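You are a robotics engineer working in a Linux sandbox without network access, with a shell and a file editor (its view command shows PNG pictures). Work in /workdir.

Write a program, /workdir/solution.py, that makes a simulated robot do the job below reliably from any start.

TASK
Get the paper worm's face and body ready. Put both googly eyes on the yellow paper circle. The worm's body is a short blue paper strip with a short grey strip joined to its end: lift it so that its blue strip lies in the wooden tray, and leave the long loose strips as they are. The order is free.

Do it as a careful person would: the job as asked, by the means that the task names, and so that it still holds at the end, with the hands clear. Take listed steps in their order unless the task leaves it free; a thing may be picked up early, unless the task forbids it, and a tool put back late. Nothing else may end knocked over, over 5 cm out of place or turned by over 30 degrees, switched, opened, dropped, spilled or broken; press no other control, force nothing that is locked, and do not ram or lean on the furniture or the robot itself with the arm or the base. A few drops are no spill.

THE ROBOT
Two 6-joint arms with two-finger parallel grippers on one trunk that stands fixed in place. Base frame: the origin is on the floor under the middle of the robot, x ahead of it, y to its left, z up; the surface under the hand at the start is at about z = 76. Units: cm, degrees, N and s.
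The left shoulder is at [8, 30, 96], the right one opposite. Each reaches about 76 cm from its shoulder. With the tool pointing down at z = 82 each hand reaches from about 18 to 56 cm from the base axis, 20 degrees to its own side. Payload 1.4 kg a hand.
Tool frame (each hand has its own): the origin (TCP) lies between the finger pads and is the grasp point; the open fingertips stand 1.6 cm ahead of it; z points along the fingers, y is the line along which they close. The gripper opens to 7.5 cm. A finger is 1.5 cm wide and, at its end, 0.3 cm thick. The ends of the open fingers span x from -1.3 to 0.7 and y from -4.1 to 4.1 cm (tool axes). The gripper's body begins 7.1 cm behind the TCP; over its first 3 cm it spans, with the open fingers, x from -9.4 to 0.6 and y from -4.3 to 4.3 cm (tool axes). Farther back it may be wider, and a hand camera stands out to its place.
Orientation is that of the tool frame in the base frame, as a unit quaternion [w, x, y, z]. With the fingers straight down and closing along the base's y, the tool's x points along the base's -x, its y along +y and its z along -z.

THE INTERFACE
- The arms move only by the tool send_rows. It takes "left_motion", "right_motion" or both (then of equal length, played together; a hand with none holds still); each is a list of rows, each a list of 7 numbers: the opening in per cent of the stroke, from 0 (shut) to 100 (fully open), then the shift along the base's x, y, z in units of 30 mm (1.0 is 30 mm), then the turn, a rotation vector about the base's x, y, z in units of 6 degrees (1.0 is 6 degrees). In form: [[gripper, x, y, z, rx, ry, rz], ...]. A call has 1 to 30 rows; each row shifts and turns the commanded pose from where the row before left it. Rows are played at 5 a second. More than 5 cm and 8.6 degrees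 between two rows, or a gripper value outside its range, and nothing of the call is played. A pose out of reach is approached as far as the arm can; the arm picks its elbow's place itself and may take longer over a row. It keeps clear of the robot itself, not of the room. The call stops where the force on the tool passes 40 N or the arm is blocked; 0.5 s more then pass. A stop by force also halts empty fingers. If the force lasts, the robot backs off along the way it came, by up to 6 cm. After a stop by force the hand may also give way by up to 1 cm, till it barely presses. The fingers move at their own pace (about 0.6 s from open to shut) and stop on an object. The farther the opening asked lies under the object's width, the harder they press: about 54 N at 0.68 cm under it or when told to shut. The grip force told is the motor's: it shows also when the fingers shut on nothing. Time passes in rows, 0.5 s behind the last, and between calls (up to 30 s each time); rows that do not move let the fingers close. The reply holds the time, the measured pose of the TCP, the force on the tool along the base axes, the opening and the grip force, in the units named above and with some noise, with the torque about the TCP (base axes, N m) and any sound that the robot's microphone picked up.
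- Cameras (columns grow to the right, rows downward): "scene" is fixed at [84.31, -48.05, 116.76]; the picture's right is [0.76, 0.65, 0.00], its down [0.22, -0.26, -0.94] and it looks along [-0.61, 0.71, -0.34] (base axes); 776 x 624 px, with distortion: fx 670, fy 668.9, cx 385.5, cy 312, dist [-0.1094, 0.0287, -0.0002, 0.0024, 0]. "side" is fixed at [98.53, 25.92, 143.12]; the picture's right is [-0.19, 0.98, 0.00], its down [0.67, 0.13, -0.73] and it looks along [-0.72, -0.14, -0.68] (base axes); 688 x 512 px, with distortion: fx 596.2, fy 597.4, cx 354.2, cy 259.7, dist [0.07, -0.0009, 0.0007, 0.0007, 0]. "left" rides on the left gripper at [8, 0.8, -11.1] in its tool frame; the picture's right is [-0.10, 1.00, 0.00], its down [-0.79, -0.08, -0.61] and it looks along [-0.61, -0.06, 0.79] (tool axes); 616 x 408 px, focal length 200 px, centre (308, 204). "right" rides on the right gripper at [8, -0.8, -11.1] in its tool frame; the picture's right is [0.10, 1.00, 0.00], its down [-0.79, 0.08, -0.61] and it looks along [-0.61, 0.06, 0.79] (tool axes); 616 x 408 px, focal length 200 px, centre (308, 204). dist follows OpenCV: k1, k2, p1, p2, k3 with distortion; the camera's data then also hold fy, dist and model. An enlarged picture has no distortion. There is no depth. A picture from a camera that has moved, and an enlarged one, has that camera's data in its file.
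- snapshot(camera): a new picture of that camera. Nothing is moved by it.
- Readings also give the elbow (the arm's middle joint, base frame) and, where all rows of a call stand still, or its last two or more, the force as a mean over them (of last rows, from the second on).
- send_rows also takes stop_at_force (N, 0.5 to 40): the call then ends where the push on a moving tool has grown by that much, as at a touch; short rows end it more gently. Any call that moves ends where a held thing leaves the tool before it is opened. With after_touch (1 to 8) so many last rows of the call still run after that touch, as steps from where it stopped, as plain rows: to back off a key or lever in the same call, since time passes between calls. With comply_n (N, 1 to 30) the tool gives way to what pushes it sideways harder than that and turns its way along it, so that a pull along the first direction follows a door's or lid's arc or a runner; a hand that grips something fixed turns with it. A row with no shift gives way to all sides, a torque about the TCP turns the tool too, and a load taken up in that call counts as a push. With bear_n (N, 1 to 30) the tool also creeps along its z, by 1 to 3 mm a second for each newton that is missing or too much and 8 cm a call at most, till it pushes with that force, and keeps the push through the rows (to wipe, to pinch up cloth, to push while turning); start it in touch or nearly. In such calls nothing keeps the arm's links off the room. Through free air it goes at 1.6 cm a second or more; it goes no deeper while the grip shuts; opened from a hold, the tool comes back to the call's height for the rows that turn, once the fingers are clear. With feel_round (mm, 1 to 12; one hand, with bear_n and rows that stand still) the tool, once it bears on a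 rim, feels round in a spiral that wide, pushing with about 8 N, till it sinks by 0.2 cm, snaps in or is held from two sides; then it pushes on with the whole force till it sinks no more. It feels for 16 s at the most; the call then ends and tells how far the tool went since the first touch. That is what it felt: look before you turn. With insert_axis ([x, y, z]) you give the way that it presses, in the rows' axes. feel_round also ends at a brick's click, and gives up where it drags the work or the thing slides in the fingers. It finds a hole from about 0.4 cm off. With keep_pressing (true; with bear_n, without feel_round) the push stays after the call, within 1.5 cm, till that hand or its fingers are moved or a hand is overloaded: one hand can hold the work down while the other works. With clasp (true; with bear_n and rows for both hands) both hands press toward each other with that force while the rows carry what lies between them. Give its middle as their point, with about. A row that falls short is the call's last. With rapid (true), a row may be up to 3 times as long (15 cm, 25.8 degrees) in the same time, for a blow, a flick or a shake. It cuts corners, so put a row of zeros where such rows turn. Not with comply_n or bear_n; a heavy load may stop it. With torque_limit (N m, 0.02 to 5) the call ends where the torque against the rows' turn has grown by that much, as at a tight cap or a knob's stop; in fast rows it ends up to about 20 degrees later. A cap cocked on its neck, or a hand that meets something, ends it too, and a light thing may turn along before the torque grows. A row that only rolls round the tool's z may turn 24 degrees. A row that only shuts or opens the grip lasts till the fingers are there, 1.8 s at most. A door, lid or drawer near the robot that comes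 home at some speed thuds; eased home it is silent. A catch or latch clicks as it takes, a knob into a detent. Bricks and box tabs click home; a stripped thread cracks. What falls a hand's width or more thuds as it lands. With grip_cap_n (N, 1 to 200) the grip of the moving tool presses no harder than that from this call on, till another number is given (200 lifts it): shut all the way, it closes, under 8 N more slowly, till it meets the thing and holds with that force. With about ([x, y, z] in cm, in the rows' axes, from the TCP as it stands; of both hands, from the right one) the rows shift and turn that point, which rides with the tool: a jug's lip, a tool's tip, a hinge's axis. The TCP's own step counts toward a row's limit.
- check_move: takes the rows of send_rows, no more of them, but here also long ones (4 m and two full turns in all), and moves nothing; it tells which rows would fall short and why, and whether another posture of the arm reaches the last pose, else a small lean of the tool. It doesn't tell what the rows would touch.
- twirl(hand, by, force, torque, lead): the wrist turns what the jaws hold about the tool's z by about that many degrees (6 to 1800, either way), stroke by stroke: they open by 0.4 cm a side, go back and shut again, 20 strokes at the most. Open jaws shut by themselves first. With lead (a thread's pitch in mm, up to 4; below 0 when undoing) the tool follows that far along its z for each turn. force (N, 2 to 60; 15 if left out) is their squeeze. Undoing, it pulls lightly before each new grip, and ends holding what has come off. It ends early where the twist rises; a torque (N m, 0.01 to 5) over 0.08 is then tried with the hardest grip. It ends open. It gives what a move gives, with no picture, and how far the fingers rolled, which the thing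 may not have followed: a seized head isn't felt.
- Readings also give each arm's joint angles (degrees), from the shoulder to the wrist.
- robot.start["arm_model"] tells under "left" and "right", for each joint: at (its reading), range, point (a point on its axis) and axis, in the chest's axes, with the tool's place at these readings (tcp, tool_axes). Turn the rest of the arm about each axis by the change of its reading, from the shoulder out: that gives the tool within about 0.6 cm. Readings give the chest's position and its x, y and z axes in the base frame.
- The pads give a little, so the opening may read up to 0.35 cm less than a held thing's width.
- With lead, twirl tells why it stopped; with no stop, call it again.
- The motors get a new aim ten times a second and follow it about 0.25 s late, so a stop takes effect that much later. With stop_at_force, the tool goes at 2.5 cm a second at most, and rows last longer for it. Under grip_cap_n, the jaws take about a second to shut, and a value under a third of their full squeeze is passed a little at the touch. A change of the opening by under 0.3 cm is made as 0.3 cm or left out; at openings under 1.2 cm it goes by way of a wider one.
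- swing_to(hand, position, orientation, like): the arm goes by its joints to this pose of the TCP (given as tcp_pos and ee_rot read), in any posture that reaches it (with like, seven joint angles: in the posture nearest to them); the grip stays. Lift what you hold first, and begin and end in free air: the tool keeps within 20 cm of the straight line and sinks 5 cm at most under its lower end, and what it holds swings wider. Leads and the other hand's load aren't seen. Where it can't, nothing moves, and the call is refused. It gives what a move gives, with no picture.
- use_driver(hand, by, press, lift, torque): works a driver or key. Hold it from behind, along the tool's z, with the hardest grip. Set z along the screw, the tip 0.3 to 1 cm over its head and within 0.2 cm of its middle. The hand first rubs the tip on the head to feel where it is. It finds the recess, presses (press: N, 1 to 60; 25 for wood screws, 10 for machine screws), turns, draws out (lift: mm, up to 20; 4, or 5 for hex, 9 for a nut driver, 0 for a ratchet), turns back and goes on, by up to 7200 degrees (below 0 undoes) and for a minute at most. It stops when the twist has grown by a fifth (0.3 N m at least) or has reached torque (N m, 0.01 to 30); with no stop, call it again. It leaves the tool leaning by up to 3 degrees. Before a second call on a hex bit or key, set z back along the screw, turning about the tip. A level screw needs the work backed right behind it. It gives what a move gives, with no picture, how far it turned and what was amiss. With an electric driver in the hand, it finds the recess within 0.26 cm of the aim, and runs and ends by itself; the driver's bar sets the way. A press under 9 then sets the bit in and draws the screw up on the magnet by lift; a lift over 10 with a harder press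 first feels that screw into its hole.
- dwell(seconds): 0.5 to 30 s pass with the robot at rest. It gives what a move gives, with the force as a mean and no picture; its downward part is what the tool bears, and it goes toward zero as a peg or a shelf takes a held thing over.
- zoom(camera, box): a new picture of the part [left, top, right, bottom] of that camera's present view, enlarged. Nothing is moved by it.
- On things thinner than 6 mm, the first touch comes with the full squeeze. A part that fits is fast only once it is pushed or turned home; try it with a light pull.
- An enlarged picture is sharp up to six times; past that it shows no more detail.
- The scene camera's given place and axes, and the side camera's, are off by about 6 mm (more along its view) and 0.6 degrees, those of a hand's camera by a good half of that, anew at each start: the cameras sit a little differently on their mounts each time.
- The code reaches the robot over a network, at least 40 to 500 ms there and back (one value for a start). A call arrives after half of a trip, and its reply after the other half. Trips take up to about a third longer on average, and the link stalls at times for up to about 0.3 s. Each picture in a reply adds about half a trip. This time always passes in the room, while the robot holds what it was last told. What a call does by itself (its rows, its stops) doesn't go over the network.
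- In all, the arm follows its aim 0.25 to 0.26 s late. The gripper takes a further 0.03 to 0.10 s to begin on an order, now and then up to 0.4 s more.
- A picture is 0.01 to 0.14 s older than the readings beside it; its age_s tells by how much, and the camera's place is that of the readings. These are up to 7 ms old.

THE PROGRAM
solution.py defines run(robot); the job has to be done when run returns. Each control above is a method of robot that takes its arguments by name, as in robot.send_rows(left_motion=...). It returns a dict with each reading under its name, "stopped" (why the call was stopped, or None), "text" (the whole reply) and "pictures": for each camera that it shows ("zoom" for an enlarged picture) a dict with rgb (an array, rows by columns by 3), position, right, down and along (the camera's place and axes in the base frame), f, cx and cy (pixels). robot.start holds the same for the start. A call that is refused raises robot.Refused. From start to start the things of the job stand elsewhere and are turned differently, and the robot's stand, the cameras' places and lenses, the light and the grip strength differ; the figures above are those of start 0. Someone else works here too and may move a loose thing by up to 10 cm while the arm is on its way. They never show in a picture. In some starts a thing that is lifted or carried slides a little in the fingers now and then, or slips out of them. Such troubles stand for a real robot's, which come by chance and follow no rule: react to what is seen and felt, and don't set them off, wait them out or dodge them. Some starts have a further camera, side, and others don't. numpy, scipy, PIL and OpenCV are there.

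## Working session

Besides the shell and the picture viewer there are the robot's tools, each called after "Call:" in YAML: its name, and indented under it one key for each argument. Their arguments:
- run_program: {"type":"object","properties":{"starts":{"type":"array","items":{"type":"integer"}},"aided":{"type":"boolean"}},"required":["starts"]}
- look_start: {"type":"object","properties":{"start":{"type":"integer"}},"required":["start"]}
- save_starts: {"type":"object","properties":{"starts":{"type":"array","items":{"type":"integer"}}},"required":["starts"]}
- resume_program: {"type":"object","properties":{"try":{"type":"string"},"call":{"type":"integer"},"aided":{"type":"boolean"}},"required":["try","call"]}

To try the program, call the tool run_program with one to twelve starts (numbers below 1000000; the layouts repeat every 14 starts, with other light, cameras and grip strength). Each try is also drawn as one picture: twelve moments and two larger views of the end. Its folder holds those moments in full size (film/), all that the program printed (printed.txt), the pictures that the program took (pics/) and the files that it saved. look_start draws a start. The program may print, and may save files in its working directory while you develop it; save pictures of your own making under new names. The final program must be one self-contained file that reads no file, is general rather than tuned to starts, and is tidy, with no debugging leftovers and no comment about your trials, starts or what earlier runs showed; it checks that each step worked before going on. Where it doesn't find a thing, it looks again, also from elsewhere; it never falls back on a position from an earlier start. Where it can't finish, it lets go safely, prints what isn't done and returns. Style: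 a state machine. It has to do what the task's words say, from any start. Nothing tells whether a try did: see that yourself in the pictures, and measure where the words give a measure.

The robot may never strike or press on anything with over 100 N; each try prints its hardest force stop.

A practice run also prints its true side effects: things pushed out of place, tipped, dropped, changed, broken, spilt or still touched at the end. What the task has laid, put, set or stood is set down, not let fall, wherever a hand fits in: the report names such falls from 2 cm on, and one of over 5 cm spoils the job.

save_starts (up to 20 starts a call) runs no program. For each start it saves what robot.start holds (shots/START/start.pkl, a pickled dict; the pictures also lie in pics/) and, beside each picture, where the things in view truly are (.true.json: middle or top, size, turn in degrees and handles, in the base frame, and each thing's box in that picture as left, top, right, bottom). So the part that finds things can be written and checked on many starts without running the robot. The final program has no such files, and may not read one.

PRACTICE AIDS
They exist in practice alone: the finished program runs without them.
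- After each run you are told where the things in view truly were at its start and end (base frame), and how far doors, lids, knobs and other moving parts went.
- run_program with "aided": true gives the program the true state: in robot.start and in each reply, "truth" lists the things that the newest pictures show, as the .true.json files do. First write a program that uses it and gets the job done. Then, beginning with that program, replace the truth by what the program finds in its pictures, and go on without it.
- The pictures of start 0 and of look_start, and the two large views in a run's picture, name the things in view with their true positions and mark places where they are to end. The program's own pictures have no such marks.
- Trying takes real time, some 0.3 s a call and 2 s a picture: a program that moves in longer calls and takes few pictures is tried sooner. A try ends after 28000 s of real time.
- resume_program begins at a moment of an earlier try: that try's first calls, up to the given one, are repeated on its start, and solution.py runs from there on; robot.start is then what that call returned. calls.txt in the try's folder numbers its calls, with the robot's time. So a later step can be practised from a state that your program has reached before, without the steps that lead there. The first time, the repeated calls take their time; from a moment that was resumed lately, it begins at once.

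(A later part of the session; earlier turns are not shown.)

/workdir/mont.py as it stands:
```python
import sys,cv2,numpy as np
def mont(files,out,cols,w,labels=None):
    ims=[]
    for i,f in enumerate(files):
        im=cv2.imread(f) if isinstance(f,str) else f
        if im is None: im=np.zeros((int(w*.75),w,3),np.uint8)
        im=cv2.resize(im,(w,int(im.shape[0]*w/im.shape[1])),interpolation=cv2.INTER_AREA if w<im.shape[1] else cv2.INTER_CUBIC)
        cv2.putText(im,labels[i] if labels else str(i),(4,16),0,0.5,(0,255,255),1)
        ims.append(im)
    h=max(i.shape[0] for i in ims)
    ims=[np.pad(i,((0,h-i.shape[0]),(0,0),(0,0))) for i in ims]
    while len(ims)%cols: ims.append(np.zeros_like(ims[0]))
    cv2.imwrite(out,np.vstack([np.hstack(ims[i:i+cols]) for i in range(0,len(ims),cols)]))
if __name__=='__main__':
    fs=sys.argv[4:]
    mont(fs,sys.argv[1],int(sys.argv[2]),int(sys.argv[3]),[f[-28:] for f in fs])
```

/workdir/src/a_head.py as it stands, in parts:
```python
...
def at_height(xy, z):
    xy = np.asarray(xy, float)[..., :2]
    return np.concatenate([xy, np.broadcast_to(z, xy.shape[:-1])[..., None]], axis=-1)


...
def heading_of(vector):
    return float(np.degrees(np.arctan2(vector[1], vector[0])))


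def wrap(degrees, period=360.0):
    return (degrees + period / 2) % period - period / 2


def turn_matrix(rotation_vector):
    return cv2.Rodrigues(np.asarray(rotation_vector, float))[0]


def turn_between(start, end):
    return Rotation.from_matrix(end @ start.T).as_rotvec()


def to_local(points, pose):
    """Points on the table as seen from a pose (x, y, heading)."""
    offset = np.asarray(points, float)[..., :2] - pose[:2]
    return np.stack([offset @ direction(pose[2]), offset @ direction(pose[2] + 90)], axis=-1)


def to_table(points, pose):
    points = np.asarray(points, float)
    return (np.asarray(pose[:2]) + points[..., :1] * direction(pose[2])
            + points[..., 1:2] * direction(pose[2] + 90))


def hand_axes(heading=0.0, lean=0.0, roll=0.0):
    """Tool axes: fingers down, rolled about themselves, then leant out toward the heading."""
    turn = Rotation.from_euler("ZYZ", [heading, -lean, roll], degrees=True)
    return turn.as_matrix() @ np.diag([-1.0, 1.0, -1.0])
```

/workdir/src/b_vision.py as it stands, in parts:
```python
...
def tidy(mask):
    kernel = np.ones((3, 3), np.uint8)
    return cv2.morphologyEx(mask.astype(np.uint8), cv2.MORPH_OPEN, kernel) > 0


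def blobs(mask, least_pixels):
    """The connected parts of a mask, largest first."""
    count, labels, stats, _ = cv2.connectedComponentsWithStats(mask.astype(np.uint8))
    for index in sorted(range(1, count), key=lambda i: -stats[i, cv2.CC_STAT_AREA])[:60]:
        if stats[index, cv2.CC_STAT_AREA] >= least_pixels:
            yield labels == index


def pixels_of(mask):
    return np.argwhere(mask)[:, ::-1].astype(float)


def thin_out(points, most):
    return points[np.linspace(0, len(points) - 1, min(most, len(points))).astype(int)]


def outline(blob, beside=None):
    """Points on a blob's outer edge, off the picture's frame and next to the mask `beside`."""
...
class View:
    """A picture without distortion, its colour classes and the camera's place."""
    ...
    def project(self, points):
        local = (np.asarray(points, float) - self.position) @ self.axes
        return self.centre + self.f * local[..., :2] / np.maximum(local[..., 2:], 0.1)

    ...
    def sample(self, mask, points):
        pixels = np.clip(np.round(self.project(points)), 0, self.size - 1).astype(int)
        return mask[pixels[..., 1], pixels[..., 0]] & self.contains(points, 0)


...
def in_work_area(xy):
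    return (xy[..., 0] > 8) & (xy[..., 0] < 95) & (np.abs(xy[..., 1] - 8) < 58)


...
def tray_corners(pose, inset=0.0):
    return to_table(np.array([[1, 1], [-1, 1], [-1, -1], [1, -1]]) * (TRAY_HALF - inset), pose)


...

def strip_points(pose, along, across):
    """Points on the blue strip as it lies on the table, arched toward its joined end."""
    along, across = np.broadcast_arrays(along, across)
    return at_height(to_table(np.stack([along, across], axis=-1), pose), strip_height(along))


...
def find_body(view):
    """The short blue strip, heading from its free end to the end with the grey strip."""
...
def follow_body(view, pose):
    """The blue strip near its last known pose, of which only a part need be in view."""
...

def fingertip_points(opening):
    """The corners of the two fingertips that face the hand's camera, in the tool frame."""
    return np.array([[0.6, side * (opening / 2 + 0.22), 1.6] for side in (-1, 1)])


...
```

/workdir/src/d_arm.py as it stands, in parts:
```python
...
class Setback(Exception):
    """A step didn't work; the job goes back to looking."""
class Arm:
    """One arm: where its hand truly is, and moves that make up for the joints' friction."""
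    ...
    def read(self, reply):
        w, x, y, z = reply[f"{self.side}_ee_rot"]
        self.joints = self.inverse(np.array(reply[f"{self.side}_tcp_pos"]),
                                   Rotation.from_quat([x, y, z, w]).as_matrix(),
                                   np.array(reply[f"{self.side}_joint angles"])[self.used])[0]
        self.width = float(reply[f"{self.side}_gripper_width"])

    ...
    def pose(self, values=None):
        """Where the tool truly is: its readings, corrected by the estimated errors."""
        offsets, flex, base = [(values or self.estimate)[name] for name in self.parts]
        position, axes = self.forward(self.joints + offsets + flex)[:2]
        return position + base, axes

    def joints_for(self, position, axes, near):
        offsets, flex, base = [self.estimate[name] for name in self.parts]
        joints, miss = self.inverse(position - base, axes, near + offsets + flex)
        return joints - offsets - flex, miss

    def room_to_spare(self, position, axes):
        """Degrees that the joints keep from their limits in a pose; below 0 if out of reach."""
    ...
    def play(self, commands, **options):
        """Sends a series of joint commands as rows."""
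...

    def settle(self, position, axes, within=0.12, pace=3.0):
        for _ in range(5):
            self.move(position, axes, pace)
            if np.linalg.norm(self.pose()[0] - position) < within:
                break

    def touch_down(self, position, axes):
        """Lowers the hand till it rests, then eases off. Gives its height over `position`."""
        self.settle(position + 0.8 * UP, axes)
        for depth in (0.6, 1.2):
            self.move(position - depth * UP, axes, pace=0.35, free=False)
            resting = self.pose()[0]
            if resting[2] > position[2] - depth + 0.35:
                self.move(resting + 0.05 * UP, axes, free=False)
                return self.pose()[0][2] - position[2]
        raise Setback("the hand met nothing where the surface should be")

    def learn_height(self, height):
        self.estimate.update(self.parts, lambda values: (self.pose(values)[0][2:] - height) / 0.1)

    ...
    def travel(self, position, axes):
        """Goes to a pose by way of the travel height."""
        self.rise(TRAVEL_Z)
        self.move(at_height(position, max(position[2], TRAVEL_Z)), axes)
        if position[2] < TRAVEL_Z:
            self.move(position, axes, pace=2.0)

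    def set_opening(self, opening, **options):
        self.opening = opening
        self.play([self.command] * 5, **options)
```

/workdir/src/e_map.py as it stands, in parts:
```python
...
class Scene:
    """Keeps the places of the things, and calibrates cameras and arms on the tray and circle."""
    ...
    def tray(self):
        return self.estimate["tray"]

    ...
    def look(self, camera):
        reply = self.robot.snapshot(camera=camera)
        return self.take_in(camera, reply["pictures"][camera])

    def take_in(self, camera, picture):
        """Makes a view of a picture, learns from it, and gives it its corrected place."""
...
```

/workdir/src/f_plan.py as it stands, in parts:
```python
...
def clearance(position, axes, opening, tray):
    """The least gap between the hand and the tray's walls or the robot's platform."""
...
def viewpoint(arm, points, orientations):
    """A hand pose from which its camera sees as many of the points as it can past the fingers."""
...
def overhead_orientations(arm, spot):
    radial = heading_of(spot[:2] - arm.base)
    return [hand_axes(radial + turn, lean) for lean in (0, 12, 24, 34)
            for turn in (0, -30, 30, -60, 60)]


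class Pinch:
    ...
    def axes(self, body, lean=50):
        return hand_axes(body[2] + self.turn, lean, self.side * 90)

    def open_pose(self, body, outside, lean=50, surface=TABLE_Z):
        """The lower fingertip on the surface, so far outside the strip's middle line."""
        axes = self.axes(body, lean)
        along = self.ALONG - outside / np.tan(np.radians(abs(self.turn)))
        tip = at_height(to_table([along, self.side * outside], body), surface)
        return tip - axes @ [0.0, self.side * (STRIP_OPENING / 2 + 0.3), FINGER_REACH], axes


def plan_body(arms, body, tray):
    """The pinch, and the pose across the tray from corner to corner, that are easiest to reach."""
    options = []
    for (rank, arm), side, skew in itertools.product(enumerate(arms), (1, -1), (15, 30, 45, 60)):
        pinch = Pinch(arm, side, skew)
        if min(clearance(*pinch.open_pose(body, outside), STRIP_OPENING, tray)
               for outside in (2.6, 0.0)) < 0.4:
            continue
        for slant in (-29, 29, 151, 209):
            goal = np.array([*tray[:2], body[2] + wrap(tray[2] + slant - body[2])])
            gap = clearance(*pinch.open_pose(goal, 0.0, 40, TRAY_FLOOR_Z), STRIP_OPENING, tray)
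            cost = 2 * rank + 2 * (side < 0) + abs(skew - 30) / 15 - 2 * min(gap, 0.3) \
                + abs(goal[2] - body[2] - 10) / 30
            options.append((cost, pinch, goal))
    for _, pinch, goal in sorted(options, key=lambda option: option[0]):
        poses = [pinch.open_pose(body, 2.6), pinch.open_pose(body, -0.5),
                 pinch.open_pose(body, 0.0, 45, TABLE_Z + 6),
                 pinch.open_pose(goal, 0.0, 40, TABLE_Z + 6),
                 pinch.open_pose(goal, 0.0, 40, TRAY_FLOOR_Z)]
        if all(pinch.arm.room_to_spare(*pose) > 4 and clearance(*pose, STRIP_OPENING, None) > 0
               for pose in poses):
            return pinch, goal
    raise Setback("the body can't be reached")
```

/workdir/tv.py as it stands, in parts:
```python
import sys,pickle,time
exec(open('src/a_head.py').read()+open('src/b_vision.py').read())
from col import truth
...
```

```bash
cd /workdir; cat > dev1.py <<'EOF'
np.set_printoptions(precision=2,suppress=True,linewidth=200)
def run(robot):
    try: main(robot)
    finally: print('\n'+' '*1600+'.')
class Spy:
    def __init__(s,r): s.r=r;s.start=r.start;s.Refused=r.Refused;s.last=r.start;s.truth=r.start.get('truth',[])
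    def __getattr__(s,n):
        def f(**k):
            s.last=getattr(s.r,n)(**k)
            if n in('snapshot','zoom'): s.truth=s.last.get('truth',[])
            return s.last
        return f
def tr(robot,name): return [t for t in robot.truth if t['name']==name]
def zoomat(robot,cam,P,w):
    v=View(robot.start['pictures'][cam]);u=v.project(P);W,H=v.size
    w=w*v.f/np.linalg.norm(np.array(P)-v.position)
    b=[int(np.clip(u[0]-w,0,W-10)),int(np.clip(u[1]-w*.75,0,H-10)),int(np.clip(u[0]+w,10,W)),int(np.clip(u[1]+w*.75,10,H))]
    return robot.zoom(camera=cam,box=b)
def main(robot):
    robot=Spy(robot)
    mv=Arm.move
    def move(self,position,axes=None,pace=3.0,free=True):
        mv(self,position,axes,pace,free);p,A=self.pose()
        print('  move',self.side,'t',robot.last['t'],np.array(position),'err',p-position,'' if axes is None else np.degrees(turn_between(axes,A)),'F',robot.last[self.side+'_wrist_force'],'w',self.width,'' if free else 'contact')
    Arm.move=move
    S=Scene(robot);V=[S.take_in(c,robot.start['pictures'][c]) for c in S.fixed_cameras+['left','right']]
    body=[b for b in map(find_body,V) if b is not None][-1]
    def show(tag):
        t=tr(robot,'folded paper strip');print(tag,t and (t[0]['own_corners'],t[0]['centre'],t[0]['top_z'],t[0]['lies_open']))
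    right=S.arms['right'];right.travel(np.array([27,-36,100.]),hand_axes(10))
    pinch,goal=plan_body(S.arms.values(),body,S.tray);arm=pinch.arm
    print(body,goal,pinch.turn)
    arm.opening=STRIP_OPENING
    arm.travel(*viewpoint(arm,at_height(tray_corners(S.tray,-1),78.5),overhead_orientations(arm,S.tray)));S.look('left')
    arm.travel(*viewpoint(arm,strip_points(body,np.linspace(-10.5,10.5,8)[:,None],[-2,2]).reshape(-1,3),[pinch.axes(body)]))
    v=S.look('left');print('find',find_body(v),'follow',follow_body(v,body));show('rest')
    b=find_body(v);body=b if b is not None else follow_body(v,body)
    p,A=pinch.open_pose(body,2.6);arm.travel(p+3*UP,A)
    v=S.look('left');print('follow',follow_body(v,body))
    print('touch',arm.touch_down(p,A));arm.learn_height(p[2])
    v=S.look('left');print('follow',follow_body(v,body));zoomat(robot,'side',p,9);zoomat(robot,'scene',p,9)
    p,A=pinch.open_pose(body,0.0);arm.move(p+.08*UP,A,pace=.5,free=False)
    v=S.look('left');print('follow',follow_body(v,body));show('slid');zoomat(robot,'side',p,9);zoomat(robot,'scene',p,9)
    arm.set_opening(0,grip_cap_n=GRIP_FORCE);arm.set_opening(0);print('width',arm.width)
    v=S.look('left');show('closed')
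    arm.move(*pinch.open_pose(body,0,45,TABLE_Z+4),pace=1.0)
    v=S.look('left');show('lifted');zoomat(robot,'side',p,14);zoomat(robot,'scene',p,14)
    goal[:2]=S.tray[:2]
    arm.move(*pinch.open_pose(goal,0,40,TABLE_Z+4.5),pace=1.5)
    v=S.look('left');show('over');T=at_height(S.tray,77);zoomat(robot,'side',T,16);zoomat(robot,'scene',T,16)
    goal[:2]=S.tray[:2];lift=0
    while clearance(*pinch.open_pose(goal,0,40,TRAY_FLOOR_Z+lift),STRIP_OPENING,S.tray)<0.2: lift+=.1
    p,A=pinch.open_pose(goal,0,40,TRAY_FLOOR_Z+lift+.2)
    arm.settle(p,A,pace=.6)
    v=S.look('left');show('low');zoomat(robot,'side',T,16);zoomat(robot,'scene',T,16)
    arm.set_opening(STRIP_OPENING)
    v=S.look('left');show('open');zoomat(robot,'side',T,16);zoomat(robot,'scene',T,16)
    arm.move(p-2.5*A[:,2],A,pace=.5);arm.move(p-5*A[:,2]+3*UP,A,pace=1.5)
    arm.travel(*viewpoint(arm,at_height(tray_corners(S.tray,-1),78.5),overhead_orientations(arm,S.tray)));S.look('left');show('end')
    zoomat(robot,'side',T,16);zoomat(robot,'scene',T,16)
    t=tr(robot,'folded paper strip')[0];tt=[x for x in tr(robot,'wooden tray') if 'centre' in x][0]
    print('in tray frame',to_local(np.array(t['own_corners']),np.array([*tt['centre'][:2],tt['yaw']])))
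EOF
cat src/[a-f]_*.py dev1.py > solution.py
```

```text
(no output)
```

Call:
run_program:
  starts: [1,13]
  aided: true

```text
start 1: the program ran to its end; ended at 53 s after 46 calls; force stops 0; side effects: none; picture: runs/009_start1/film.png
truly, at the start (base frame, cm): googly eye middle [29.0, 2.0, 76.2], turned -90.0 degrees; paper circle middle [38.0, -2.0, 76.0], its own corners [[36.1, -0.1, 76.0], [36.1, -3.9, 76.0], [39.9, -3.9, 76.0], [39.9, -0.1, 76.0]], 100% lying open; googly eye middle [29.0, -6.0, 76.2], turned -90.0 degrees; folded paper strip middle [59.4, 11.8, 76.4], its own corners [[48.7, 9.1, 76.0], [63.9, 11.1, 76.2], [67.1, 14.5, 76.3], [48.6, 11.8, 76.1]], 94% lying open; wooden tray top [37.1, 18.4, 76.5], turned -3.0 degrees; wooden tray middle [37.1, 18.4, 77.2], turned -3.0 degrees; glue cap middle [59.0, -22.0, 83.4], turned -90.0 degrees; glue stick middle [59.0, -22.0, 80.3], turned -90.0 degrees; glue stick knob middle [59.0, -22.0, 76.6], turned to -0.0 degrees (shut 0.0, open 360.0); paper strip middle [63.7, -4.6, 76.1], its own corners [[73.0, 7.2, 76.1], [52.8, -14.6, 76.1], [54.6, -16.4, 76.1], [74.8, 5.5, 76.1]], 100% lying open; pen cap middle [49.7, 45.5, 76.6], turned -171.0 degrees; paper strip middle [63.8, 25.9, 76.1], its own corners [[78.7, 24.6, 76.2], [49.4, 29.6, 76.2], [48.9, 26.9, 76.1], [78.2, 22.1, 76.1]], 100% lying open; paper strip middle [64.1, 26.8, 76.1], its own corners [[79.0, 27.8, 76.3], [49.3, 28.1, 76.1], [49.3, 25.5, 76.1], [79.0, 25.6, 76.2]], 100% lying open; folded paper strip middle [66.0, 18.8, 76.5], its own corners [[65.7, 27.1, 76.3], [63.8, 10.9, 76.2], [66.8, 14.5, 76.3], [69.1, 29.4, 76.1]], 94% lying open
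truly, at the end (base frame, cm): googly eye middle [29.0, 2.0, 76.2], turned -90.0 degrees; paper circle middle [38.0, -2.0, 76.0], its own corners [[36.1, -0.1, 76.0], [36.1, -3.9, 76.0], [39.9, -3.9, 76.0], [39.9, -0.1, 76.0]], 100% lying open; googly eye middle [29.0, -6.0, 76.2], turned -90.0 degrees; folded paper strip middle [38.5, 16.8, 77.1], its own corners [[27.6, 18.0, 76.5], [42.8, 14.6, 76.7], [46.6, 16.5, 78.6], [28.4, 20.6, 76.6]], 96% lying open; wooden tray top [37.1, 18.4, 76.5], turned -3.0 degrees; wooden tray middle [37.1, 18.4, 77.2], turned -3.0 degrees; folded paper strip middle [47.2, 20.9, 77.8], its own corners [[50.1, 28.5, 76.8], [42.5, 14.5, 76.6], [46.4, 16.6, 78.4], [54.2, 29.0, 76.3]], 93% lying open; paper slip middle [51.5, -42.0, 76.0], its own corners [[47.4, -37.0, 76.0], [48.2, -47.5, 76.0], [55.5, -47.0, 76.0], [54.8, -36.5, 76.0]], 100% lying open; paper strip middle [63.8, 25.9, 76.1], its own corners [[78.7, 24.6, 76.2], [49.4, 29.6, 76.3], [49.0, 26.9, 76.1], [78.2, 22.1, 76.1]], 100% lying open; paper strip middle [64.1, 26.8, 76.1], its own corners [[79.0, 27.8, 76.3], [49.3, 28.1, 76.1], [49.3, 25.5, 76.1], [79.0, 25.6, 76.2]], 100% lying open; paper strip middle [64.2, 29.6, 76.0], its own corners [[79.1, 30.7, 76.1], [49.3, 30.9, 76.1], [49.3, 28.3, 76.1], [79.0, 28.1, 76.1]], 100% lying open; glue cap middle [59.0, -22.0, 83.4], turned -90.0 degrees; paper strip middle [64.1, 32.3, 76.1], its own corners [[79.0, 33.1, 76.1], [49.3, 33.7, 76.2], [49.3, 31.2, 76.1], [79.0, 30.8, 76.1]], 100% lying open; pen cap middle [49.7, 45.5, 76.6], turned -171.0 degrees; paper strip middle [63.6, 33.2, 76.1], its own corners [[78.0, 36.2, 76.1], [48.7, 32.5, 76.1], [49.2, 29.9, 76.2], [78.6, 33.6, 76.0]], 100% lying open; wooden disc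 middle [53.0, -53.0, 76.3], turned -90.0 degrees
truly, parts that move: glue stick knob turns from 0 (shut) to 360 (open) degrees: -0 at the start, -0 to -0 on the way, -0 at the end; peg's sprung half turns from 0 (shut) to 14 (open) degrees: -0 at the start, -0 to -0 on the way, -0 at the end
1, 0.2, -1.4] w 0.14 
  move left t 40.6 [39.75 20.13 79.63] err [0.04 0.09 0.01] [ 0.02 -0.18  0.14] F [-2.5, -0.9, 1.8] w 0.14 
low ([[30.2, 12.5, 77.9], [43.8, 19.5, 76.7], [46.2, 22.4, 79.3], [29.7, 14.4, 79.9]], [39.7, 17.9, 78.5], 79.9, 0.76)
open ([[27.6, 18.0, 76.5], [42.8, 14.6, 76.7], [46.6, 16.5, 78.6], [28.4, 20.6, 76.6]], [38.5, 16.8, 77.1], 78.6, 0.96)
  move left t 45.2 [38.43 21.03 81.54] err [ 0.21 -0.14  0.1 ] [-0.18 -0.57  0.57] F [3.0, -1.6, -2.8] w 2.15 
  move left t 47.2 [37.1  21.94 86.46] err [-0.16  0.02 -0.16] [-0.01  0.22 -0.01] F [-0.1, -0.7, -2.2] w 2.15 
  move left t 52.6 [36.91 16.9  97.81] err [-0.09  0.12 -0.17] [ 0.36  0.83 -0.03] F [-3.7, 2.8, -1.3] w 2.15 
end ([[27.6, 18.0, 76.5], [42.8, 14.6, 76.7], [46.6, 16.5, 78.6], [28.4, 20.6, 76.6]], [38.5, 16.8, 77.1], 78.6, 0.96)
in tray frame [[-9.47 -0.9 ]
 [ 5.89 -3.5 ]
 [ 9.59 -1.4 ]
 [-8.8   1.74]]

                                                                                                                                                                                                                                                                                                                                                                                                                                                                                                                                                                                                                                                                                                                                                                                                                                                                                                                                                                                                                                                                                                                                                                                                                                                    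                                                                                                                                                                                                                                                                                                                                                                                                            .

start 13: the program ran to its end; ended at 52 s after 51 calls; force stops 0; side effects: none; picture: runs/009_start13/film.png
truly, at the start (base frame, cm): googly eye middle [29.0, -3.0, 76.2], turned -90.0 degrees; paper circle middle [38.0, -7.0, 76.0], its own corners [[36.1, -5.1, 76.0], [36.1, -8.9, 76.0], [39.9, -8.9, 76.0], [39.9, -5.1, 76.0]], 100% lying open; googly eye middle [29.0, -11.0, 76.2], turned -90.0 degrees; folded paper strip middle [59.4, 6.8, 76.4], its own corners [[48.7, 4.1, 76.0], [63.9, 6.1, 76.2], [67.1, 9.5, 76.3], [48.6, 6.8, 76.1]], 94% lying open; wooden tray top [34.1, 21.8, 76.5], turned 137.0 degrees; wooden tray middle [34.1, 21.8, 77.2], turned 137.0 degrees; glue cap middle [59.0, -27.0, 83.4], turned -90.0 degrees; glue stick middle [59.0, -27.0, 80.3], turned -90.0 degrees; glue stick knob middle [59.0, -27.0, 76.6], turned to -0.0 degrees (shut 0.0, open 360.0); pen cap middle [49.7, 40.5, 76.6], turned -171.0 degrees; paper strip middle [63.8, 20.9, 76.1], its own corners [[78.7, 19.6, 76.2], [49.4, 24.6, 76.2], [48.9, 21.9, 76.1], [78.2, 17.1, 76.1]], 100% lying open; paper strip middle [64.1, 21.8, 76.1], its own corners [[79.0, 22.8, 76.3], [49.3, 23.1, 76.1], [49.3, 20.5, 76.1], [79.0, 20.6, 76.2]], 100% lying open; paper strip middle [64.2, 24.6, 76.0], its own corners [[79.1, 25.7, 76.1], [49.3, 25.9, 76.1], [49.3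, 23.3, 76.1], [79.0, 23.1, 76.1]], 100% lying open; paper strip middle [64.2, 27.2, 76.1], its own corners [[79.0, 28.1, 76.1], [49.3, 28.5, 76.2], [49.3, 26.0, 76.2], [79.1, 25.9, 76.1]], 100% lying open; paper strip middle [63.6, 28.2, 76.1], its own corners [[78.0, 31.2, 76.1], [48.7, 27.5, 76.1], [49.2, 24.9, 76.3], [78.6, 28.6, 76.0]], 100% lying open; folded paper strip middle [66.0, 13.8, 76.5], its own corners [[65.7, 22.1, 76.3], [63.8, 5.9, 76.2], [66.8, 9.5, 76.3], [69.1, 24.4, 76.1]], 94% lying open
truly, at the end (base frame, cm): googly eye middle [29.0, -3.0, 76.2], turned -90.0 degrees; paper circle middle [38.0, -7.0, 76.0], its own corners [[36.1, -5.1, 76.0], [36.1, -8.9, 76.0], [39.9, -8.9, 76.0], [39.9, -5.1, 76.0]], 100% lying open; googly eye middle [29.0, -11.0, 76.2], turned -90.0 degrees; folded paper strip middle [36.0, 19.7, 77.8], its own corners [[27.1, 26.0, 76.5], [38.4, 15.8, 78.3], [43.0, 15.6, 79.0], [29.0, 27.9, 76.6]], 96% lying open; wooden tray top [34.1, 21.8, 76.5], turned 137.0 degrees; wooden tray middle [34.1, 21.8, 77.2], turned 137.0 degrees; folded paper strip middle [45.5, 19.2, 78.2], its own corners [[51.6, 24.7, 76.7], [38.1, 15.8, 78.2], [42.8, 15.8, 78.8], [55.5, 23.4, 76.4]], 94% lying open; pen cap middle [49.7, 40.5, 76.6], turned -171.0 degrees; paper slip middle [51.5, -47.0, 76.0], its own corners [[47.4, -42.0, 76.0], [48.2, -52.5, 76.0], [55.5, -52.0, 76.0], [54.8, -41.5, 76.0]], 100% lying open; glue cap middle [59.0, -27.0, 83.4], turned -90.0 degrees; felt pen middle [48.8, 45.9, 76.6], turned -171.0 degrees; paper strip middle [63.8, 20.9, 76.1], its own corners [[78.7, 19.6, 76.2], [49.4, 24.6, 76.2], [48.9, 21.9, 76.1], [78.2, 17.1, 76.1]], 100% lying open; glue stick middle [59.0, -27.0, 80.3], turned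 -90.0 degrees; paper strip middle [64.1, 21.8, 76.1], its own corners [[79.0, 22.9, 76.3], [49.3, 23.0, 76.1], [49.3, 20.4, 76.1], [79.0, 20.6, 76.2]], 100% lying open; paper strip middle [64.1, 27.5, 76.1], its own corners [[78.9, 27.9, 76.1], [49.3, 29.3, 76.2], [49.2, 26.7, 76.2], [78.9, 25.6, 76.1]], 100% lying open; paper strip middle [63.6, 28.3, 76.1], its own corners [[78.0, 31.2, 76.1], [48.7, 27.6, 76.1], [49.1, 25.0, 76.3], [78.6, 28.6, 76.0]], 100% lying open
truly, parts that move: glue stick knob turns from 0 (shut) to 360 (open) degrees: -0 at the start, -0 to -0 on the way, -0 at the end; peg's sprung half turns from 0 (shut) to 14 (open) degrees: -0 at the start, -0 to -0 on the way, -0 at the end
7] w 0.14 
  move left t 42.5 [36.73 20.76 79.63] err [-0.01  0.02 -0.01] [-0.1   0.01  0.01] F [-2.1, -0.7, 0.3] w 0.14 
low ([[25.7, 18.9, 79.0], [40.5, 17.0, 77.7], [44.3, 18.2, 80.0], [26.4, 20.6, 81.0]], [36.5, 18.6, 78.7], 81.0, 0.72)
open ([[27.2, 25.9, 76.5], [38.5, 15.7, 78.4], [43.1, 15.5, 79.0], [29.2, 27.8, 76.6]], [36.1, 19.6, 78.1], 79.2, 0.96)
  move left t 47.2 [36.28 22.31 81.54] err [0.16 0.07 0.05] [ 0.14 -0.66 -0.29] F [1.2, -1.1, -1.5] w 2.23 
  move left t 49.2 [35.83 23.85 86.46] err [ 0.07 -0.05  0.13] [-0.13 -0.33  0.02] F [-3.7, -3.0, -1.8] w 2.23 
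  move left t 51.8 [ 34.49  22.38 100.75] err [-0.02  0.1  -0.06] [ 0.04 -0.01  0.36] F [-4.7, 1.5, -3.3] w 2.23 
end ([[27.1, 26.0, 76.5], [38.4, 15.8, 78.3], [43.0, 15.6, 79.0], [29.0, 27.9, 76.6]], [36.0, 19.7, 77.8], 79.1, 0.96)
in tray frame [[  7.98   1.7 ]
 [ -7.24   1.46]
 [-10.74  -1.54]
 [  7.89  -0.98]]

                                                                                                                                                                                                                                                                                                                                                                                                                                                                                                                                                                                                                                                                                                                                                                                                                                                                                                                                                                                                                                                                                                                                                                                                                                                                                                                                                                                                                                                                                                                                                                                                                                                                .
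```

```bash
cd /workdir; cut -c1-190 runs/009_start1/printed.txt | grep -v '^ *\.*$'; ls runs/009_start1/pics/*zoom.png | wc -l; python3 mont.py v/a.png 4 420 $(ls runs/009_start1/pics/*zoom.png)
```

```text
  move right t 3.8 [ 27. -36. 100.] err [-0.33  0.02  0.06] [0.16 1.08 0.22] F [-2.7, 0.4, -1.9] w 7.5 
[57.28 11.56  8.5 ] [36.61 18.68 25.7 ] -60
  move left t 7.5 [36.11 20.83 97.77] err [-0.21  0.16 -0.08] [0.26 0.48 0.3 ] F [1.7, -1.4, 2.8] w 2.18 
  move left t 12.4 [45.76 27.06 92.58] err [-0.08 -0.04  0.13] [-0.11  0.33  0.07] F [3.5, 0.3, -0.1] w 2.18 
find [57.78 12.38  7.57] follow [57.74 12.38  7.52]
rest ([[48.7, 9.1, 76.0], [63.9, 11.1, 76.2], [67.1, 14.5, 76.3], [48.6, 11.8, 76.1]], [59.4, 11.8, 76.4], 76.9, 0.94)
  move left t 15.1 [59.02 15.46 85.  ] err [-0.11 -0.23  0.17] [-0.05  0.29 -0.  ] F [0.1, 1.7, 0.9] w 2.18 
  move left t 16.9 [59.02 15.46 81.1 ] err [-0.02  0.19  0.02] [ 0.31 -0.27 -0.34] F [1.0, 0.0, 1.8] w 2.18 
follow [57.48 12.45  8.11]
  move left t 18.1 [59.02 15.46 78.9 ] err [-0.09 -0.07 -0.13] [-0.12  0.03  0.12] F [0.2, 0.6, 2.0] w 2.18 
  move left t 19.0 [59.02 15.46 78.9 ] err [0.01 0.09 0.03] [ 0.18  0.15 -0.16] F [-9.2, 0.4, 2.8] w 2.18 
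  move left t 21.2 [59.02 15.46 77.5 ] err [ 0.11 -0.05  0.48] [-0.07 -0.26 -0.28] F [-1.6, 1.1, 4.4] w 2.18 contact
  move left t 22.2 [59.13 15.41 78.03] err [0.01 0.01 0.03] [-0.15 -0.18 -0.04] F [-1.3, -0.3, -1.2] w 2.17 contact
touch -0.03940443797984017
follow [57.33 12.19  7.52]
  move left t 24.9 [60.85 13.08 78.18] err [0.09 0.03 0.07] [-0.41 -0.6  -0.31] F [-4.9, 0.8, 2.4] w 2.18 contact
follow [58.21 10.71 10.98]
slid ([[49.8, 7.2, 76.0], [64.8, 10.3, 76.2], [67.7, 13.9, 76.3], [49.5, 9.9, 76.1]], [60.2, 10.6, 76.5], 77.1, 0.96)
width 0.14
closed ([[49.9, 7.9, 76.0], [65.1, 10.2, 76.1], [68.0, 13.7, 76.6], [49.8, 10.1, 77.6]], [60.5, 10.5, 76.7], 78.0, 0.85)
  move left t 31.4 [60.96 12.93 82.12] err [ 0.03  0.03 -0.25] [-0.34  0.16 -0.12] F [-0.8, -0.1, -1.4] w 0.14 
lifted ([[49.8, 8.5, 79.3], [64.2, 11.2, 77.3], [66.9, 14.8, 78.2], [49.9, 10.6, 81.2]], [60.2, 11.0, 79.5], 81.6, 0.76)
  move left t 35.9 [39.82 20.12 82.63] err [ 0.23 -0.01  0.4 ] [ 0.33 -0.72 -0.21] F [3.0, -0.5, -1.5] w 0.14 
over ([[30.5, 12.4, 81.0], [44.3, 19.6, 78.8], [46.1, 23.0, 81.3], [30.0, 14.3, 82.9]], [39.9, 17.8, 81.3], 83.1, 0.78)
  move left t 38.7 [39.75 20.13 79.63] err [-0.2   0.08 -0.15] [-0.1   0.29  0.11] F [0.3, -0.5, 3.1] w 0.14 
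  move left t 39.6 [39.75 20.13 79.63] err [-0.11 -0.07 -0.02] [-0.04  0.27 -0.03] F [-2.1, 0.2, -1.4] w 0.14 
  move left t 40.6 [39.75 20.13 79.63] err [0.04 0.09 0.01] [ 0.02 -0.18  0.14] F [-2.5, -0.9, 1.8] w 0.14 
low ([[30.2, 12.5, 77.9], [43.8, 19.5, 76.7], [46.2, 22.4, 79.3], [29.7, 14.4, 79.9]], [39.7, 17.9, 78.5], 79.9, 0.76)
open ([[27.6, 18.0, 76.5], [42.8, 14.6, 76.7], [46.6, 16.5, 78.6], [28.4, 20.6, 76.6]], [38.5, 16.8, 77.1], 78.6, 0.96)
  move left t 45.2 [38.43 21.03 81.54] err [ 0.21 -0.14  0.1 ] [-0.18 -0.57  0.57] F [3.0, -1.6, -2.8] w 2.15 
  move left t 47.2 [37.1  21.94 86.46] err [-0.16  0.02 -0.16] [-0.01  0.22 -0.01] F [-0.1, -0.7, -2.2] w 2.15 
  move left t 52.6 [36.91 16.9  97.81] err [-0.09  0.12 -0.17] [ 0.36  0.83 -0.03] F [-3.7, 2.8, -1.3] w 2.15 
end ([[27.6, 18.0, 76.5], [42.8, 14.6, 76.7], [46.6, 16.5, 78.6], [28.4, 20.6, 76.6]], [38.5, 16.8, 77.1], 78.6, 0.96)
in tray frame [[-9.47 -0.9 ]
 [ 5.89 -3.5 ]
 [ 9.59 -1.4 ]
 [-8.8   1.74]]
14
```

View /workdir/v/a.png

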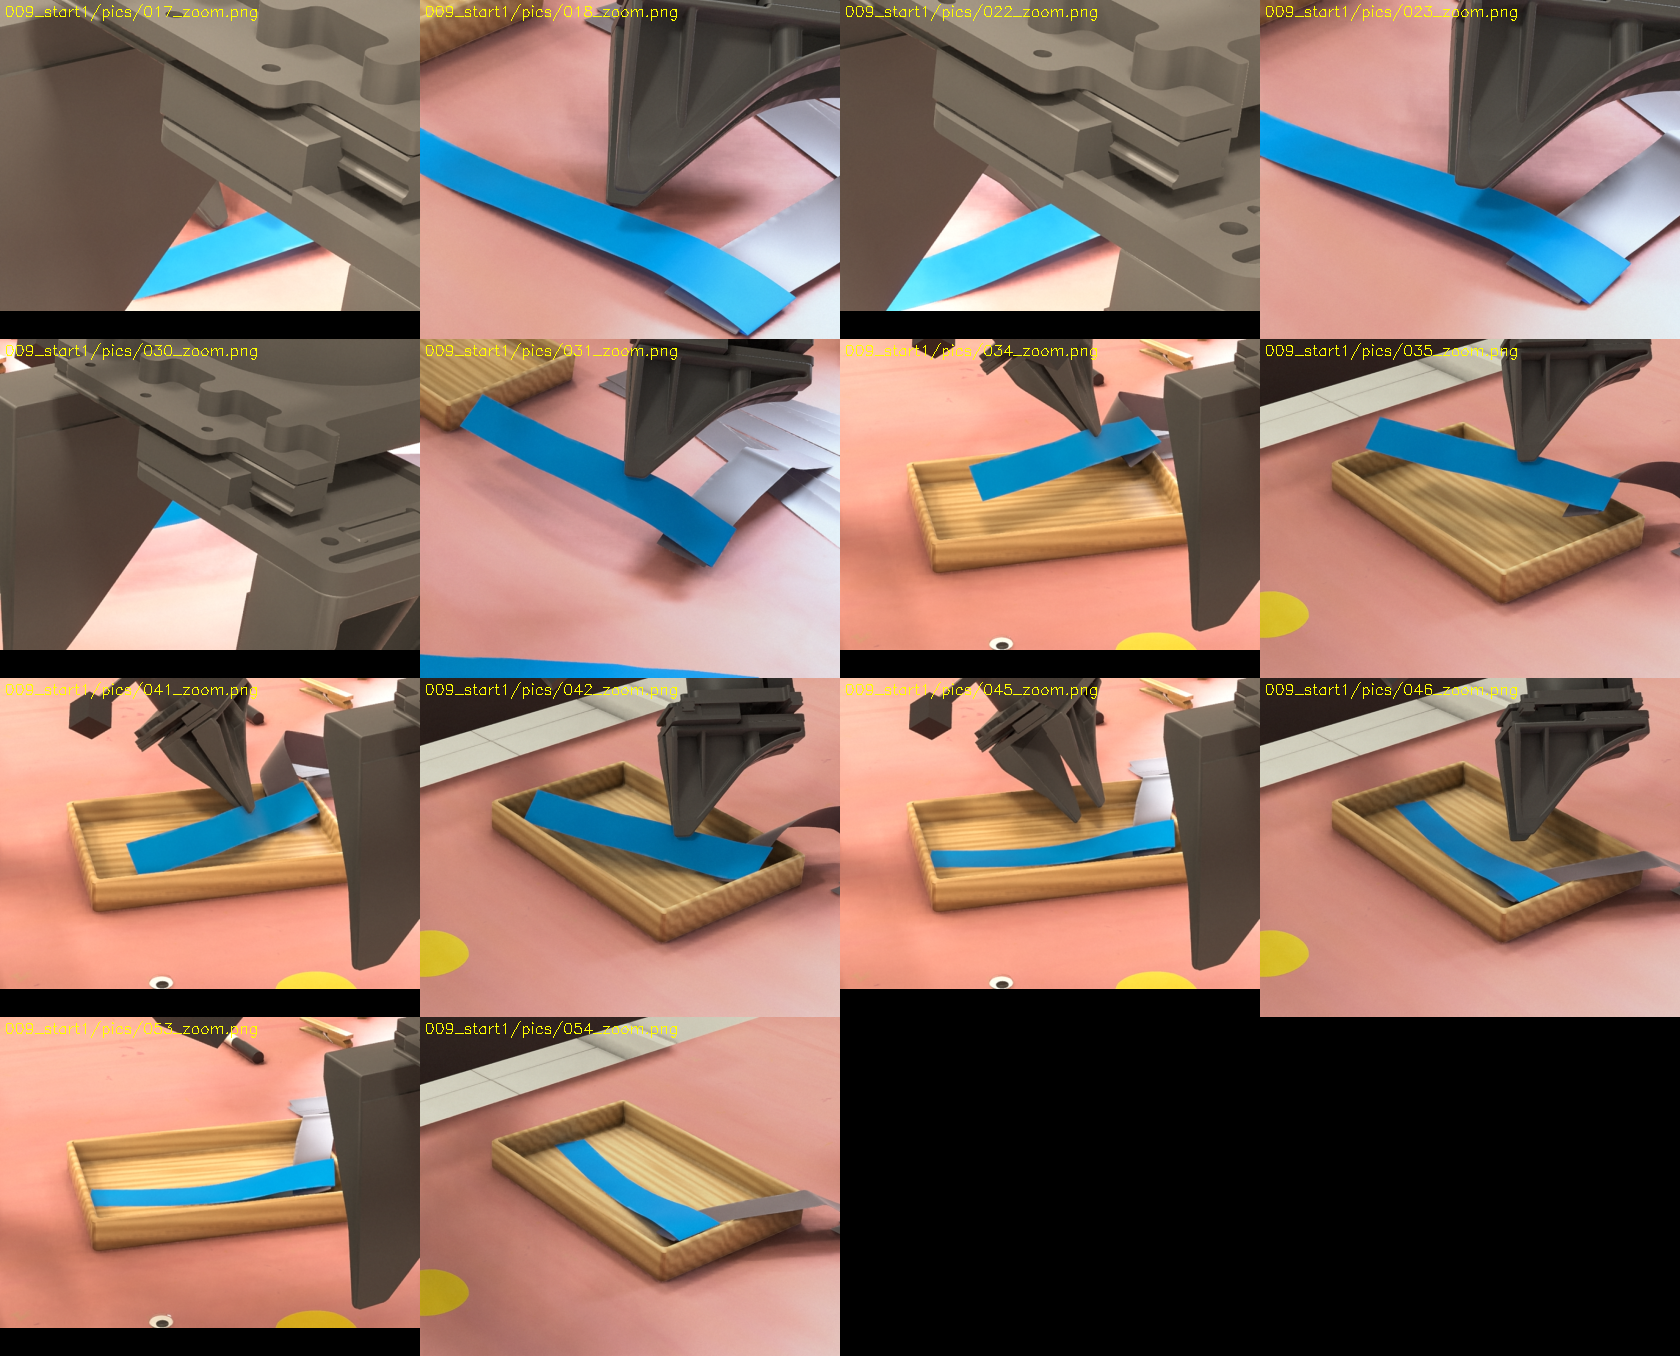

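```bash
cd /workdir; python3 - <<'EOF'
s=open('src/d_arm.py').read()
a=s.index('    def move(self');b=s.index('    def settle(')
s=s[:a]+'''    def move(self, position, axes=None, pace=3.0, press=None):
        """A straight move at `pace` cm a row, aimed `press` cm too low where it is in touch.

        Through free air it also learns how far the joints lag behind their commands.
        """
        start, start_axes = self.pose()
        turn = np.zeros(3) if axes is None else turn_between(start_axes, axes)
        length = max(np.linalg.norm(position - start), 25 * np.linalg.norm(turn))
        count = int(np.ceil(length / pace + 1e-6))
        shares = np.arange(1, count + 1) / count
        if count > 2:
            shares = np.r_[0.4, np.arange(1.2, count - 1), count - 1, count - 0.3, count] / count
        joints, lag, commands = self.joints, self.command - self.joints, []
        sunk, way = -(press or 0.0) * UP, np.zeros(6)
        for share in shares:
            goal = self.joints_for(start + share * (position - start) + sunk,
                                   turn_matrix(share * turn) @ start_axes, joints)[0]
            stride = (goal - joints) / 0.08
            lag = lag + (np.where(stride > 0, *self.lag[::-1]) - lag) * np.minimum(abs(stride), 1)
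            way = np.clip(way + stride, -1, 1)
            joints = goal
            commands.append(np.clip(goal + lag, self.limits[0] + 0.2, self.limits[1] - 0.2))
        self.play(commands + commands[-1:])
        if press is None:
            error = np.clip(joints - self.joints, -1, 1) * (abs(way) > 0.9)
            self.lag += error * np.where([way < 0, way > 0], 0.8, 0.4)

'''+s[b:]
s=s.replace("pace=0.35, free=False)","pace=0.35, press=0.0)").replace("self.move(resting + 0.05 * UP, axes, free=False)","self.move(resting + 0.05 * UP, axes, press=0.0)")
open('src/d_arm.py','w').write(s)

s=open('src/b_vision.py').read()
a=s.index('def strip_points(');b=s.index('def fingertip_points')
new='''class Strip:
    """The body's blue strip, heading from its free end to the end joined to the grey strip."""

    KNOTS = [-6.0, -1.0, 4.0, STRIP_HALF[0]]
    ON_TABLE = TABLE_Z + np.array([0.03, 0.35, 0.75, 0.55])
    IN_TRAY = TRAY_FLOOR_Z + np.array([0.03, 0.3, 1.0, 1.7])

    def __init__(self, pose, heights):
        self.pose = np.array(pose, float)
        self.heights = heights
        self.edge = None

    def points(self, along, across):
        along, across = np.broadcast_arrays(along, across)
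        return at_height(to_table(np.stack([along, across], axis=-1), self.pose),
                         np.interp(along, self.KNOTS, self.heights))

    def surroundings(self, margin):
        length, width = STRIP_HALF + margin
        return self.points(np.linspace(-length, length, 15)[:, None], [-width, width]).reshape(-1, 3)

    def cast(self, view, pixels):
        """The places on the strip's surface that these picture points show."""
        places = view.ground(pixels, self.heights.mean())
        for _ in range(2):
            heights = np.interp(to_local(places, self.pose)[:, 0], self.KNOTS, self.heights)
            places = view.ground(pixels, heights)
        return places

    def misfit(self, view, pixels):
        return (np.abs(to_local(self.cast(view, pixels), self.pose)) - STRIP_HALF).max(axis=1)

    def fitted(self, view, blob):
        """This strip moved onto a blue blob; what the blob doesn't show stays as it is."""
        in_tray = self.heights[0] > TABLE_Z + 0.3
        ground = view.table | view.wood if in_tray else view.table
        edge = thin_out(outline(blob, ground), 150)
        whole_edge = thin_out(outline(blob), 100)
        if len(edge) < 25:
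            return None

        def changed(change):
            return Strip([*to_table(change[:2], self.pose), self.pose[2] + change[2]],
                         self.heights + in_tray * change[3] * np.array([0, 0.2, 0.6, 1]))

        def misfit(change):
            strip = changed(change)
            return np.r_[strip.misfit(view, edge), np.maximum(strip.misfit(view, whole_edge), 0),
                         change * [0.7, 0.2, 0.1, 0.5]]

        fit = least_squares(misfit, np.zeros(4), loss="soft_l1", f_scale=0.25, x_scale=[1, 1, 5, 1])
        strip = changed(fit.x)
        strip.edge = strip.cast(view, whole_edge)
        spill = np.percentile(strip.misfit(view, whole_edge), 95)
        bare = view.sample(view.table, strip.points(np.linspace(-8, 8, 17), 0.0)).mean()
        if np.median(np.abs(fit.fun[:len(edge)])) > 0.35 or spill > 1.2 or bare > 0.15:
            return None
        return strip

    def followed(self, view):
        """This strip as a view shows it near its last place, if only in part."""
        middle = self.points(np.linspace(-9, 9, 37)[:, None], [-1.2, 0.0, 1.2])
        blob = max(blobs(tidy(view.blue), 120), key=lambda b: view.sample(b, middle).sum(),
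                   default=None)
        if blob is None or view.sample(blob, middle).mean() < 0.12:
            return None
        return self.fitted(view, blob)


def find_body(view, tray):
    """The short blue strip: it is told from the loose ones by its length and the grey strip."""
    for blob in itertools.islice(blobs(tidy(view.blue), 120), 6):
        pixels = thin_out(pixels_of(blob), 2000)
        over_tray = np.all(np.abs(to_local(view.ground(pixels, TRAY_RIM_Z), tray)) < TRAY_HALF, axis=1)
        heights = Strip.IN_TRAY if over_tray.mean() > 0.1 else Strip.ON_TABLE
        points = view.ground(pixels, heights.mean())
        if not in_work_area(points).all():
            continue
        corners = cv2.boxPoints(cv2.minAreaRect(points.astype(np.float32))).astype(float)
        long_side, short_side = sorted([corners[1] - corners[0], corners[2] - corners[1]],
                                       key=np.linalg.norm, reverse=True)
        length, width = np.linalg.norm(long_side), np.linalg.norm(short_side)
        if not (0.8 < length / (2 * STRIP_HALF[0]) < 1.25 and 1.5 < width < 6.0):
            continue
        options = [Strip([*corners.mean(axis=0), heading_of(sign * long_side)], heights)
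                   for sign in (1, -1)]
        beside_end = np.linspace(-2.0, 0.0, 5)[:, None] + length / 2, np.linspace(2.5, 7, 8)
        grey = [view.sample(view.grey, strip.points(*beside_end)).mean() for strip in options]
        if abs(grey[0] - grey[1]) > 0.3:
            strip = options[int(np.argmax(grey))].fitted(view, blob)
            if strip is not None:
                return strip
    return None


'''
s=s[:a]+new+s[b:]
open('src/b_vision.py','w').write(s)

s=open('src/f_plan.py').read()
s=s.replace("for slant in (-29, 29, 151, 209):","for slant in (26, 206):")
s+='''

def plan_press(arms, strip, goal, tray, surface):
    """Poses in which two fingertips press on the strip where it lies and where it is to lie."""
    options = []
    for (rank, arm), along, opening, side in itertools.product(
            enumerate(arms), (-3.0, -1.5, -4.5, 0.0), (4.5, 3.0), (90, -90)):
        poses = [(at_height(to_table([along, 0.0], pose), surface + FINGER_REACH),
                  hand_axes(pose[2] + side)) for pose in (strip.pose, goal)]
        gap = min(clearance(*pose, opening, tray) for pose in poses)
        twist = abs(wrap(strip.pose[2] + side - heading_of(strip.pose[:2] - arm.base)))
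        cost = 2 * rank + abs(along + 3) / 3 - opening / 2 + twist / 90 - 4 * min(gap, 0.8)
        if gap > 0.1:
            options.append((cost, arm, opening, poses))
    for _, arm, opening, poses in sorted(options, key=lambda option: option[0]):
        if all(arm.room_to_spare(position + lift * UP, axes) > 4
               for position, axes in poses for lift in (0, 7)):
            return arm, opening, poses
    raise Setback("there is no room to press on the strip")
'''
open('src/f_plan.py','w').write(s)

s=open('dev1.py').read()
a=s.index('def main(robot):')
s=s[:a]+'''def main(robot):
    robot=Spy(robot)
    mv=Arm.move
    def move(self,position,axes=None,pace=3.0,press=None):
        mv(self,position,axes,pace,press);p,A=self.pose()
        if press is not None: print('  move',self.side,'t',robot.last['t'],np.array(position),'err',p-position,'' if axes is None else np.degrees(turn_between(axes,A)),'F',robot.last[self.side+'_wrist_force'],'w',self.width)
    Arm.move=move
    S=Scene(robot);V=[S.take_in(c,robot.start['pictures'][c]) for c in S.fixed_cameras+['left','right']]
    body=[b for b in [find_body(v,S.tray) for v in V] if b is not None][-1]
    tt=[x for x in tr(robot,'wooden tray') if 'centre' in x][0];TP=np.array([*tt['centre'][:2],tt['yaw']])
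    def show(tag):
        t=sorted(tr(robot,'folded paper strip'),key=lambda t:t['own_corners'][3][2]*0+np.linalg.norm(np.array(t['centre'][:2])-TP[:2]))
        if t: c=np.array(t[0]['own_corners']);print(tag,np.c_[to_local(c,TP),c[:,2]].round(1).tolist(),t[0]['centre'],t[0]['top_z'],t[0]['lies_open'],[(x['centre'],x['yaw']) for x in tr(robot,'wooden tray') if 'centre' in x])
    right=S.arms['right'];right.travel(np.array([27,-36,100.]),hand_axes(10))
    pinch,goal=plan_body(S.arms.values(),body.pose,S.tray);arm=pinch.arm
    print(body.pose,goal,pinch.turn)
    arm.opening=STRIP_OPENING
    arm.travel(*viewpoint(arm,at_height(tray_corners(S.tray,-1),78.5),overhead_orientations(arm,S.tray)));S.look('left')
    arm.travel(*viewpoint(arm,body.surroundings(1),[pinch.axes(body.pose)]))
    v=S.look('left');body=find_body(v,S.tray) or body.followed(v);body=body.pose
    p,A=pinch.open_pose(body,2.6);arm.travel(p+3*UP,A)
    print('touch',arm.touch_down(p,A));arm.learn_height(p[2])
    p,A=pinch.open_pose(body,0.3);arm.move(p+.05*UP,A,pace=.5,press=0)
    arm.set_opening(0,grip_cap_n=GRIP_FORCE);print('width',arm.width)
    arm.move(*pinch.open_pose(body,0,45,TABLE_Z+4),pace=1.0)
    T=at_height(S.tray,77)
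    arm.move(*pinch.open_pose(goal,0,40,TABLE_Z+4.5),pace=1.5)
    v=S.look('left');show('over')
    goal[:2]=S.tray[:2];lift=0
    while clearance(*pinch.open_pose(goal,0,40,TRAY_FLOOR_Z+lift),STRIP_OPENING,S.tray)<0.2: lift+=.1
    p,A=pinch.open_pose(goal,0,40,TRAY_FLOOR_Z+lift+.1)
    arm.settle(p,A,pace=.6)
    zoomat(robot,'side',T,16);show('low')
    arm.set_opening(STRIP_OPENING)
    arm.move(p-2.5*A[:,2],A,pace=.5);arm.move(p-5*A[:,2]+3*UP,A,pace=1.5)
    for i in range(3):
        arm.opening=3
        h=min((goal[2]+90,goal[2]-90),key=lambda h:abs(wrap(h-heading_of(S.tray[:2]-arm.base))))
        arm.travel(*viewpoint(arm,at_height(tray_corners(S.tray,1),77.5),[hand_axes(h,l) for l in(-20,-10,0,10)]+overhead_orientations(arm,S.tray)));v=S.look('left');show('laid')
        zoomat(robot,'side',T,16);zoomat(robot,'scene',T,16)
        b=find_body(v,S.tray)
        if b is None: print('not found');break
        print('seen',to_local(b.pose,S.tray),wrap(b.pose[2]-S.tray[2]),b.heights,'over',(abs(to_local(b.edge,S.tray))-TRAY_HALF+TRAY_WALL).max(0),'cam',v.position)
        if i==2: break
        base=b.pose[2]+wrap(S.tray[2]-b.pose[2],180)
        goal=np.array([*to_table([0,-.7] if i==0 else [0,0],[*S.tray[:2],base]),base+(26 if i==0 else -29)])
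        _,opening,poses=plan_press([arm],b,goal,S.tray,TRAY_FLOOR_Z)
        arm.opening=opening;arm.travel(poses[0][0]+3*UP,poses[0][1]);dz=arm.touch_down(*poses[0]);print('touch',dz,opening)
        p,A=poses[1];p=p+dz*UP;aim=p.copy()
        arm.move(arm.pose()[0],poses[0][1],press=.5)
        for k in range(3):
            arm.move(aim,A,pace=.7,press=.5);e=(p-arm.pose()[0])*[1,1,0]
            if np.linalg.norm(e)<.15: break
            aim+=e
        zoomat(robot,'side',T,16);show('dragged')
        arm.move(arm.pose()[0]+1.5*UP,pace=.5)
'''
open('dev1.py','w').write(s)
EOF
cat src/[a-f]_*.py dev1.py > solution.py
```

```text
(no output)
```

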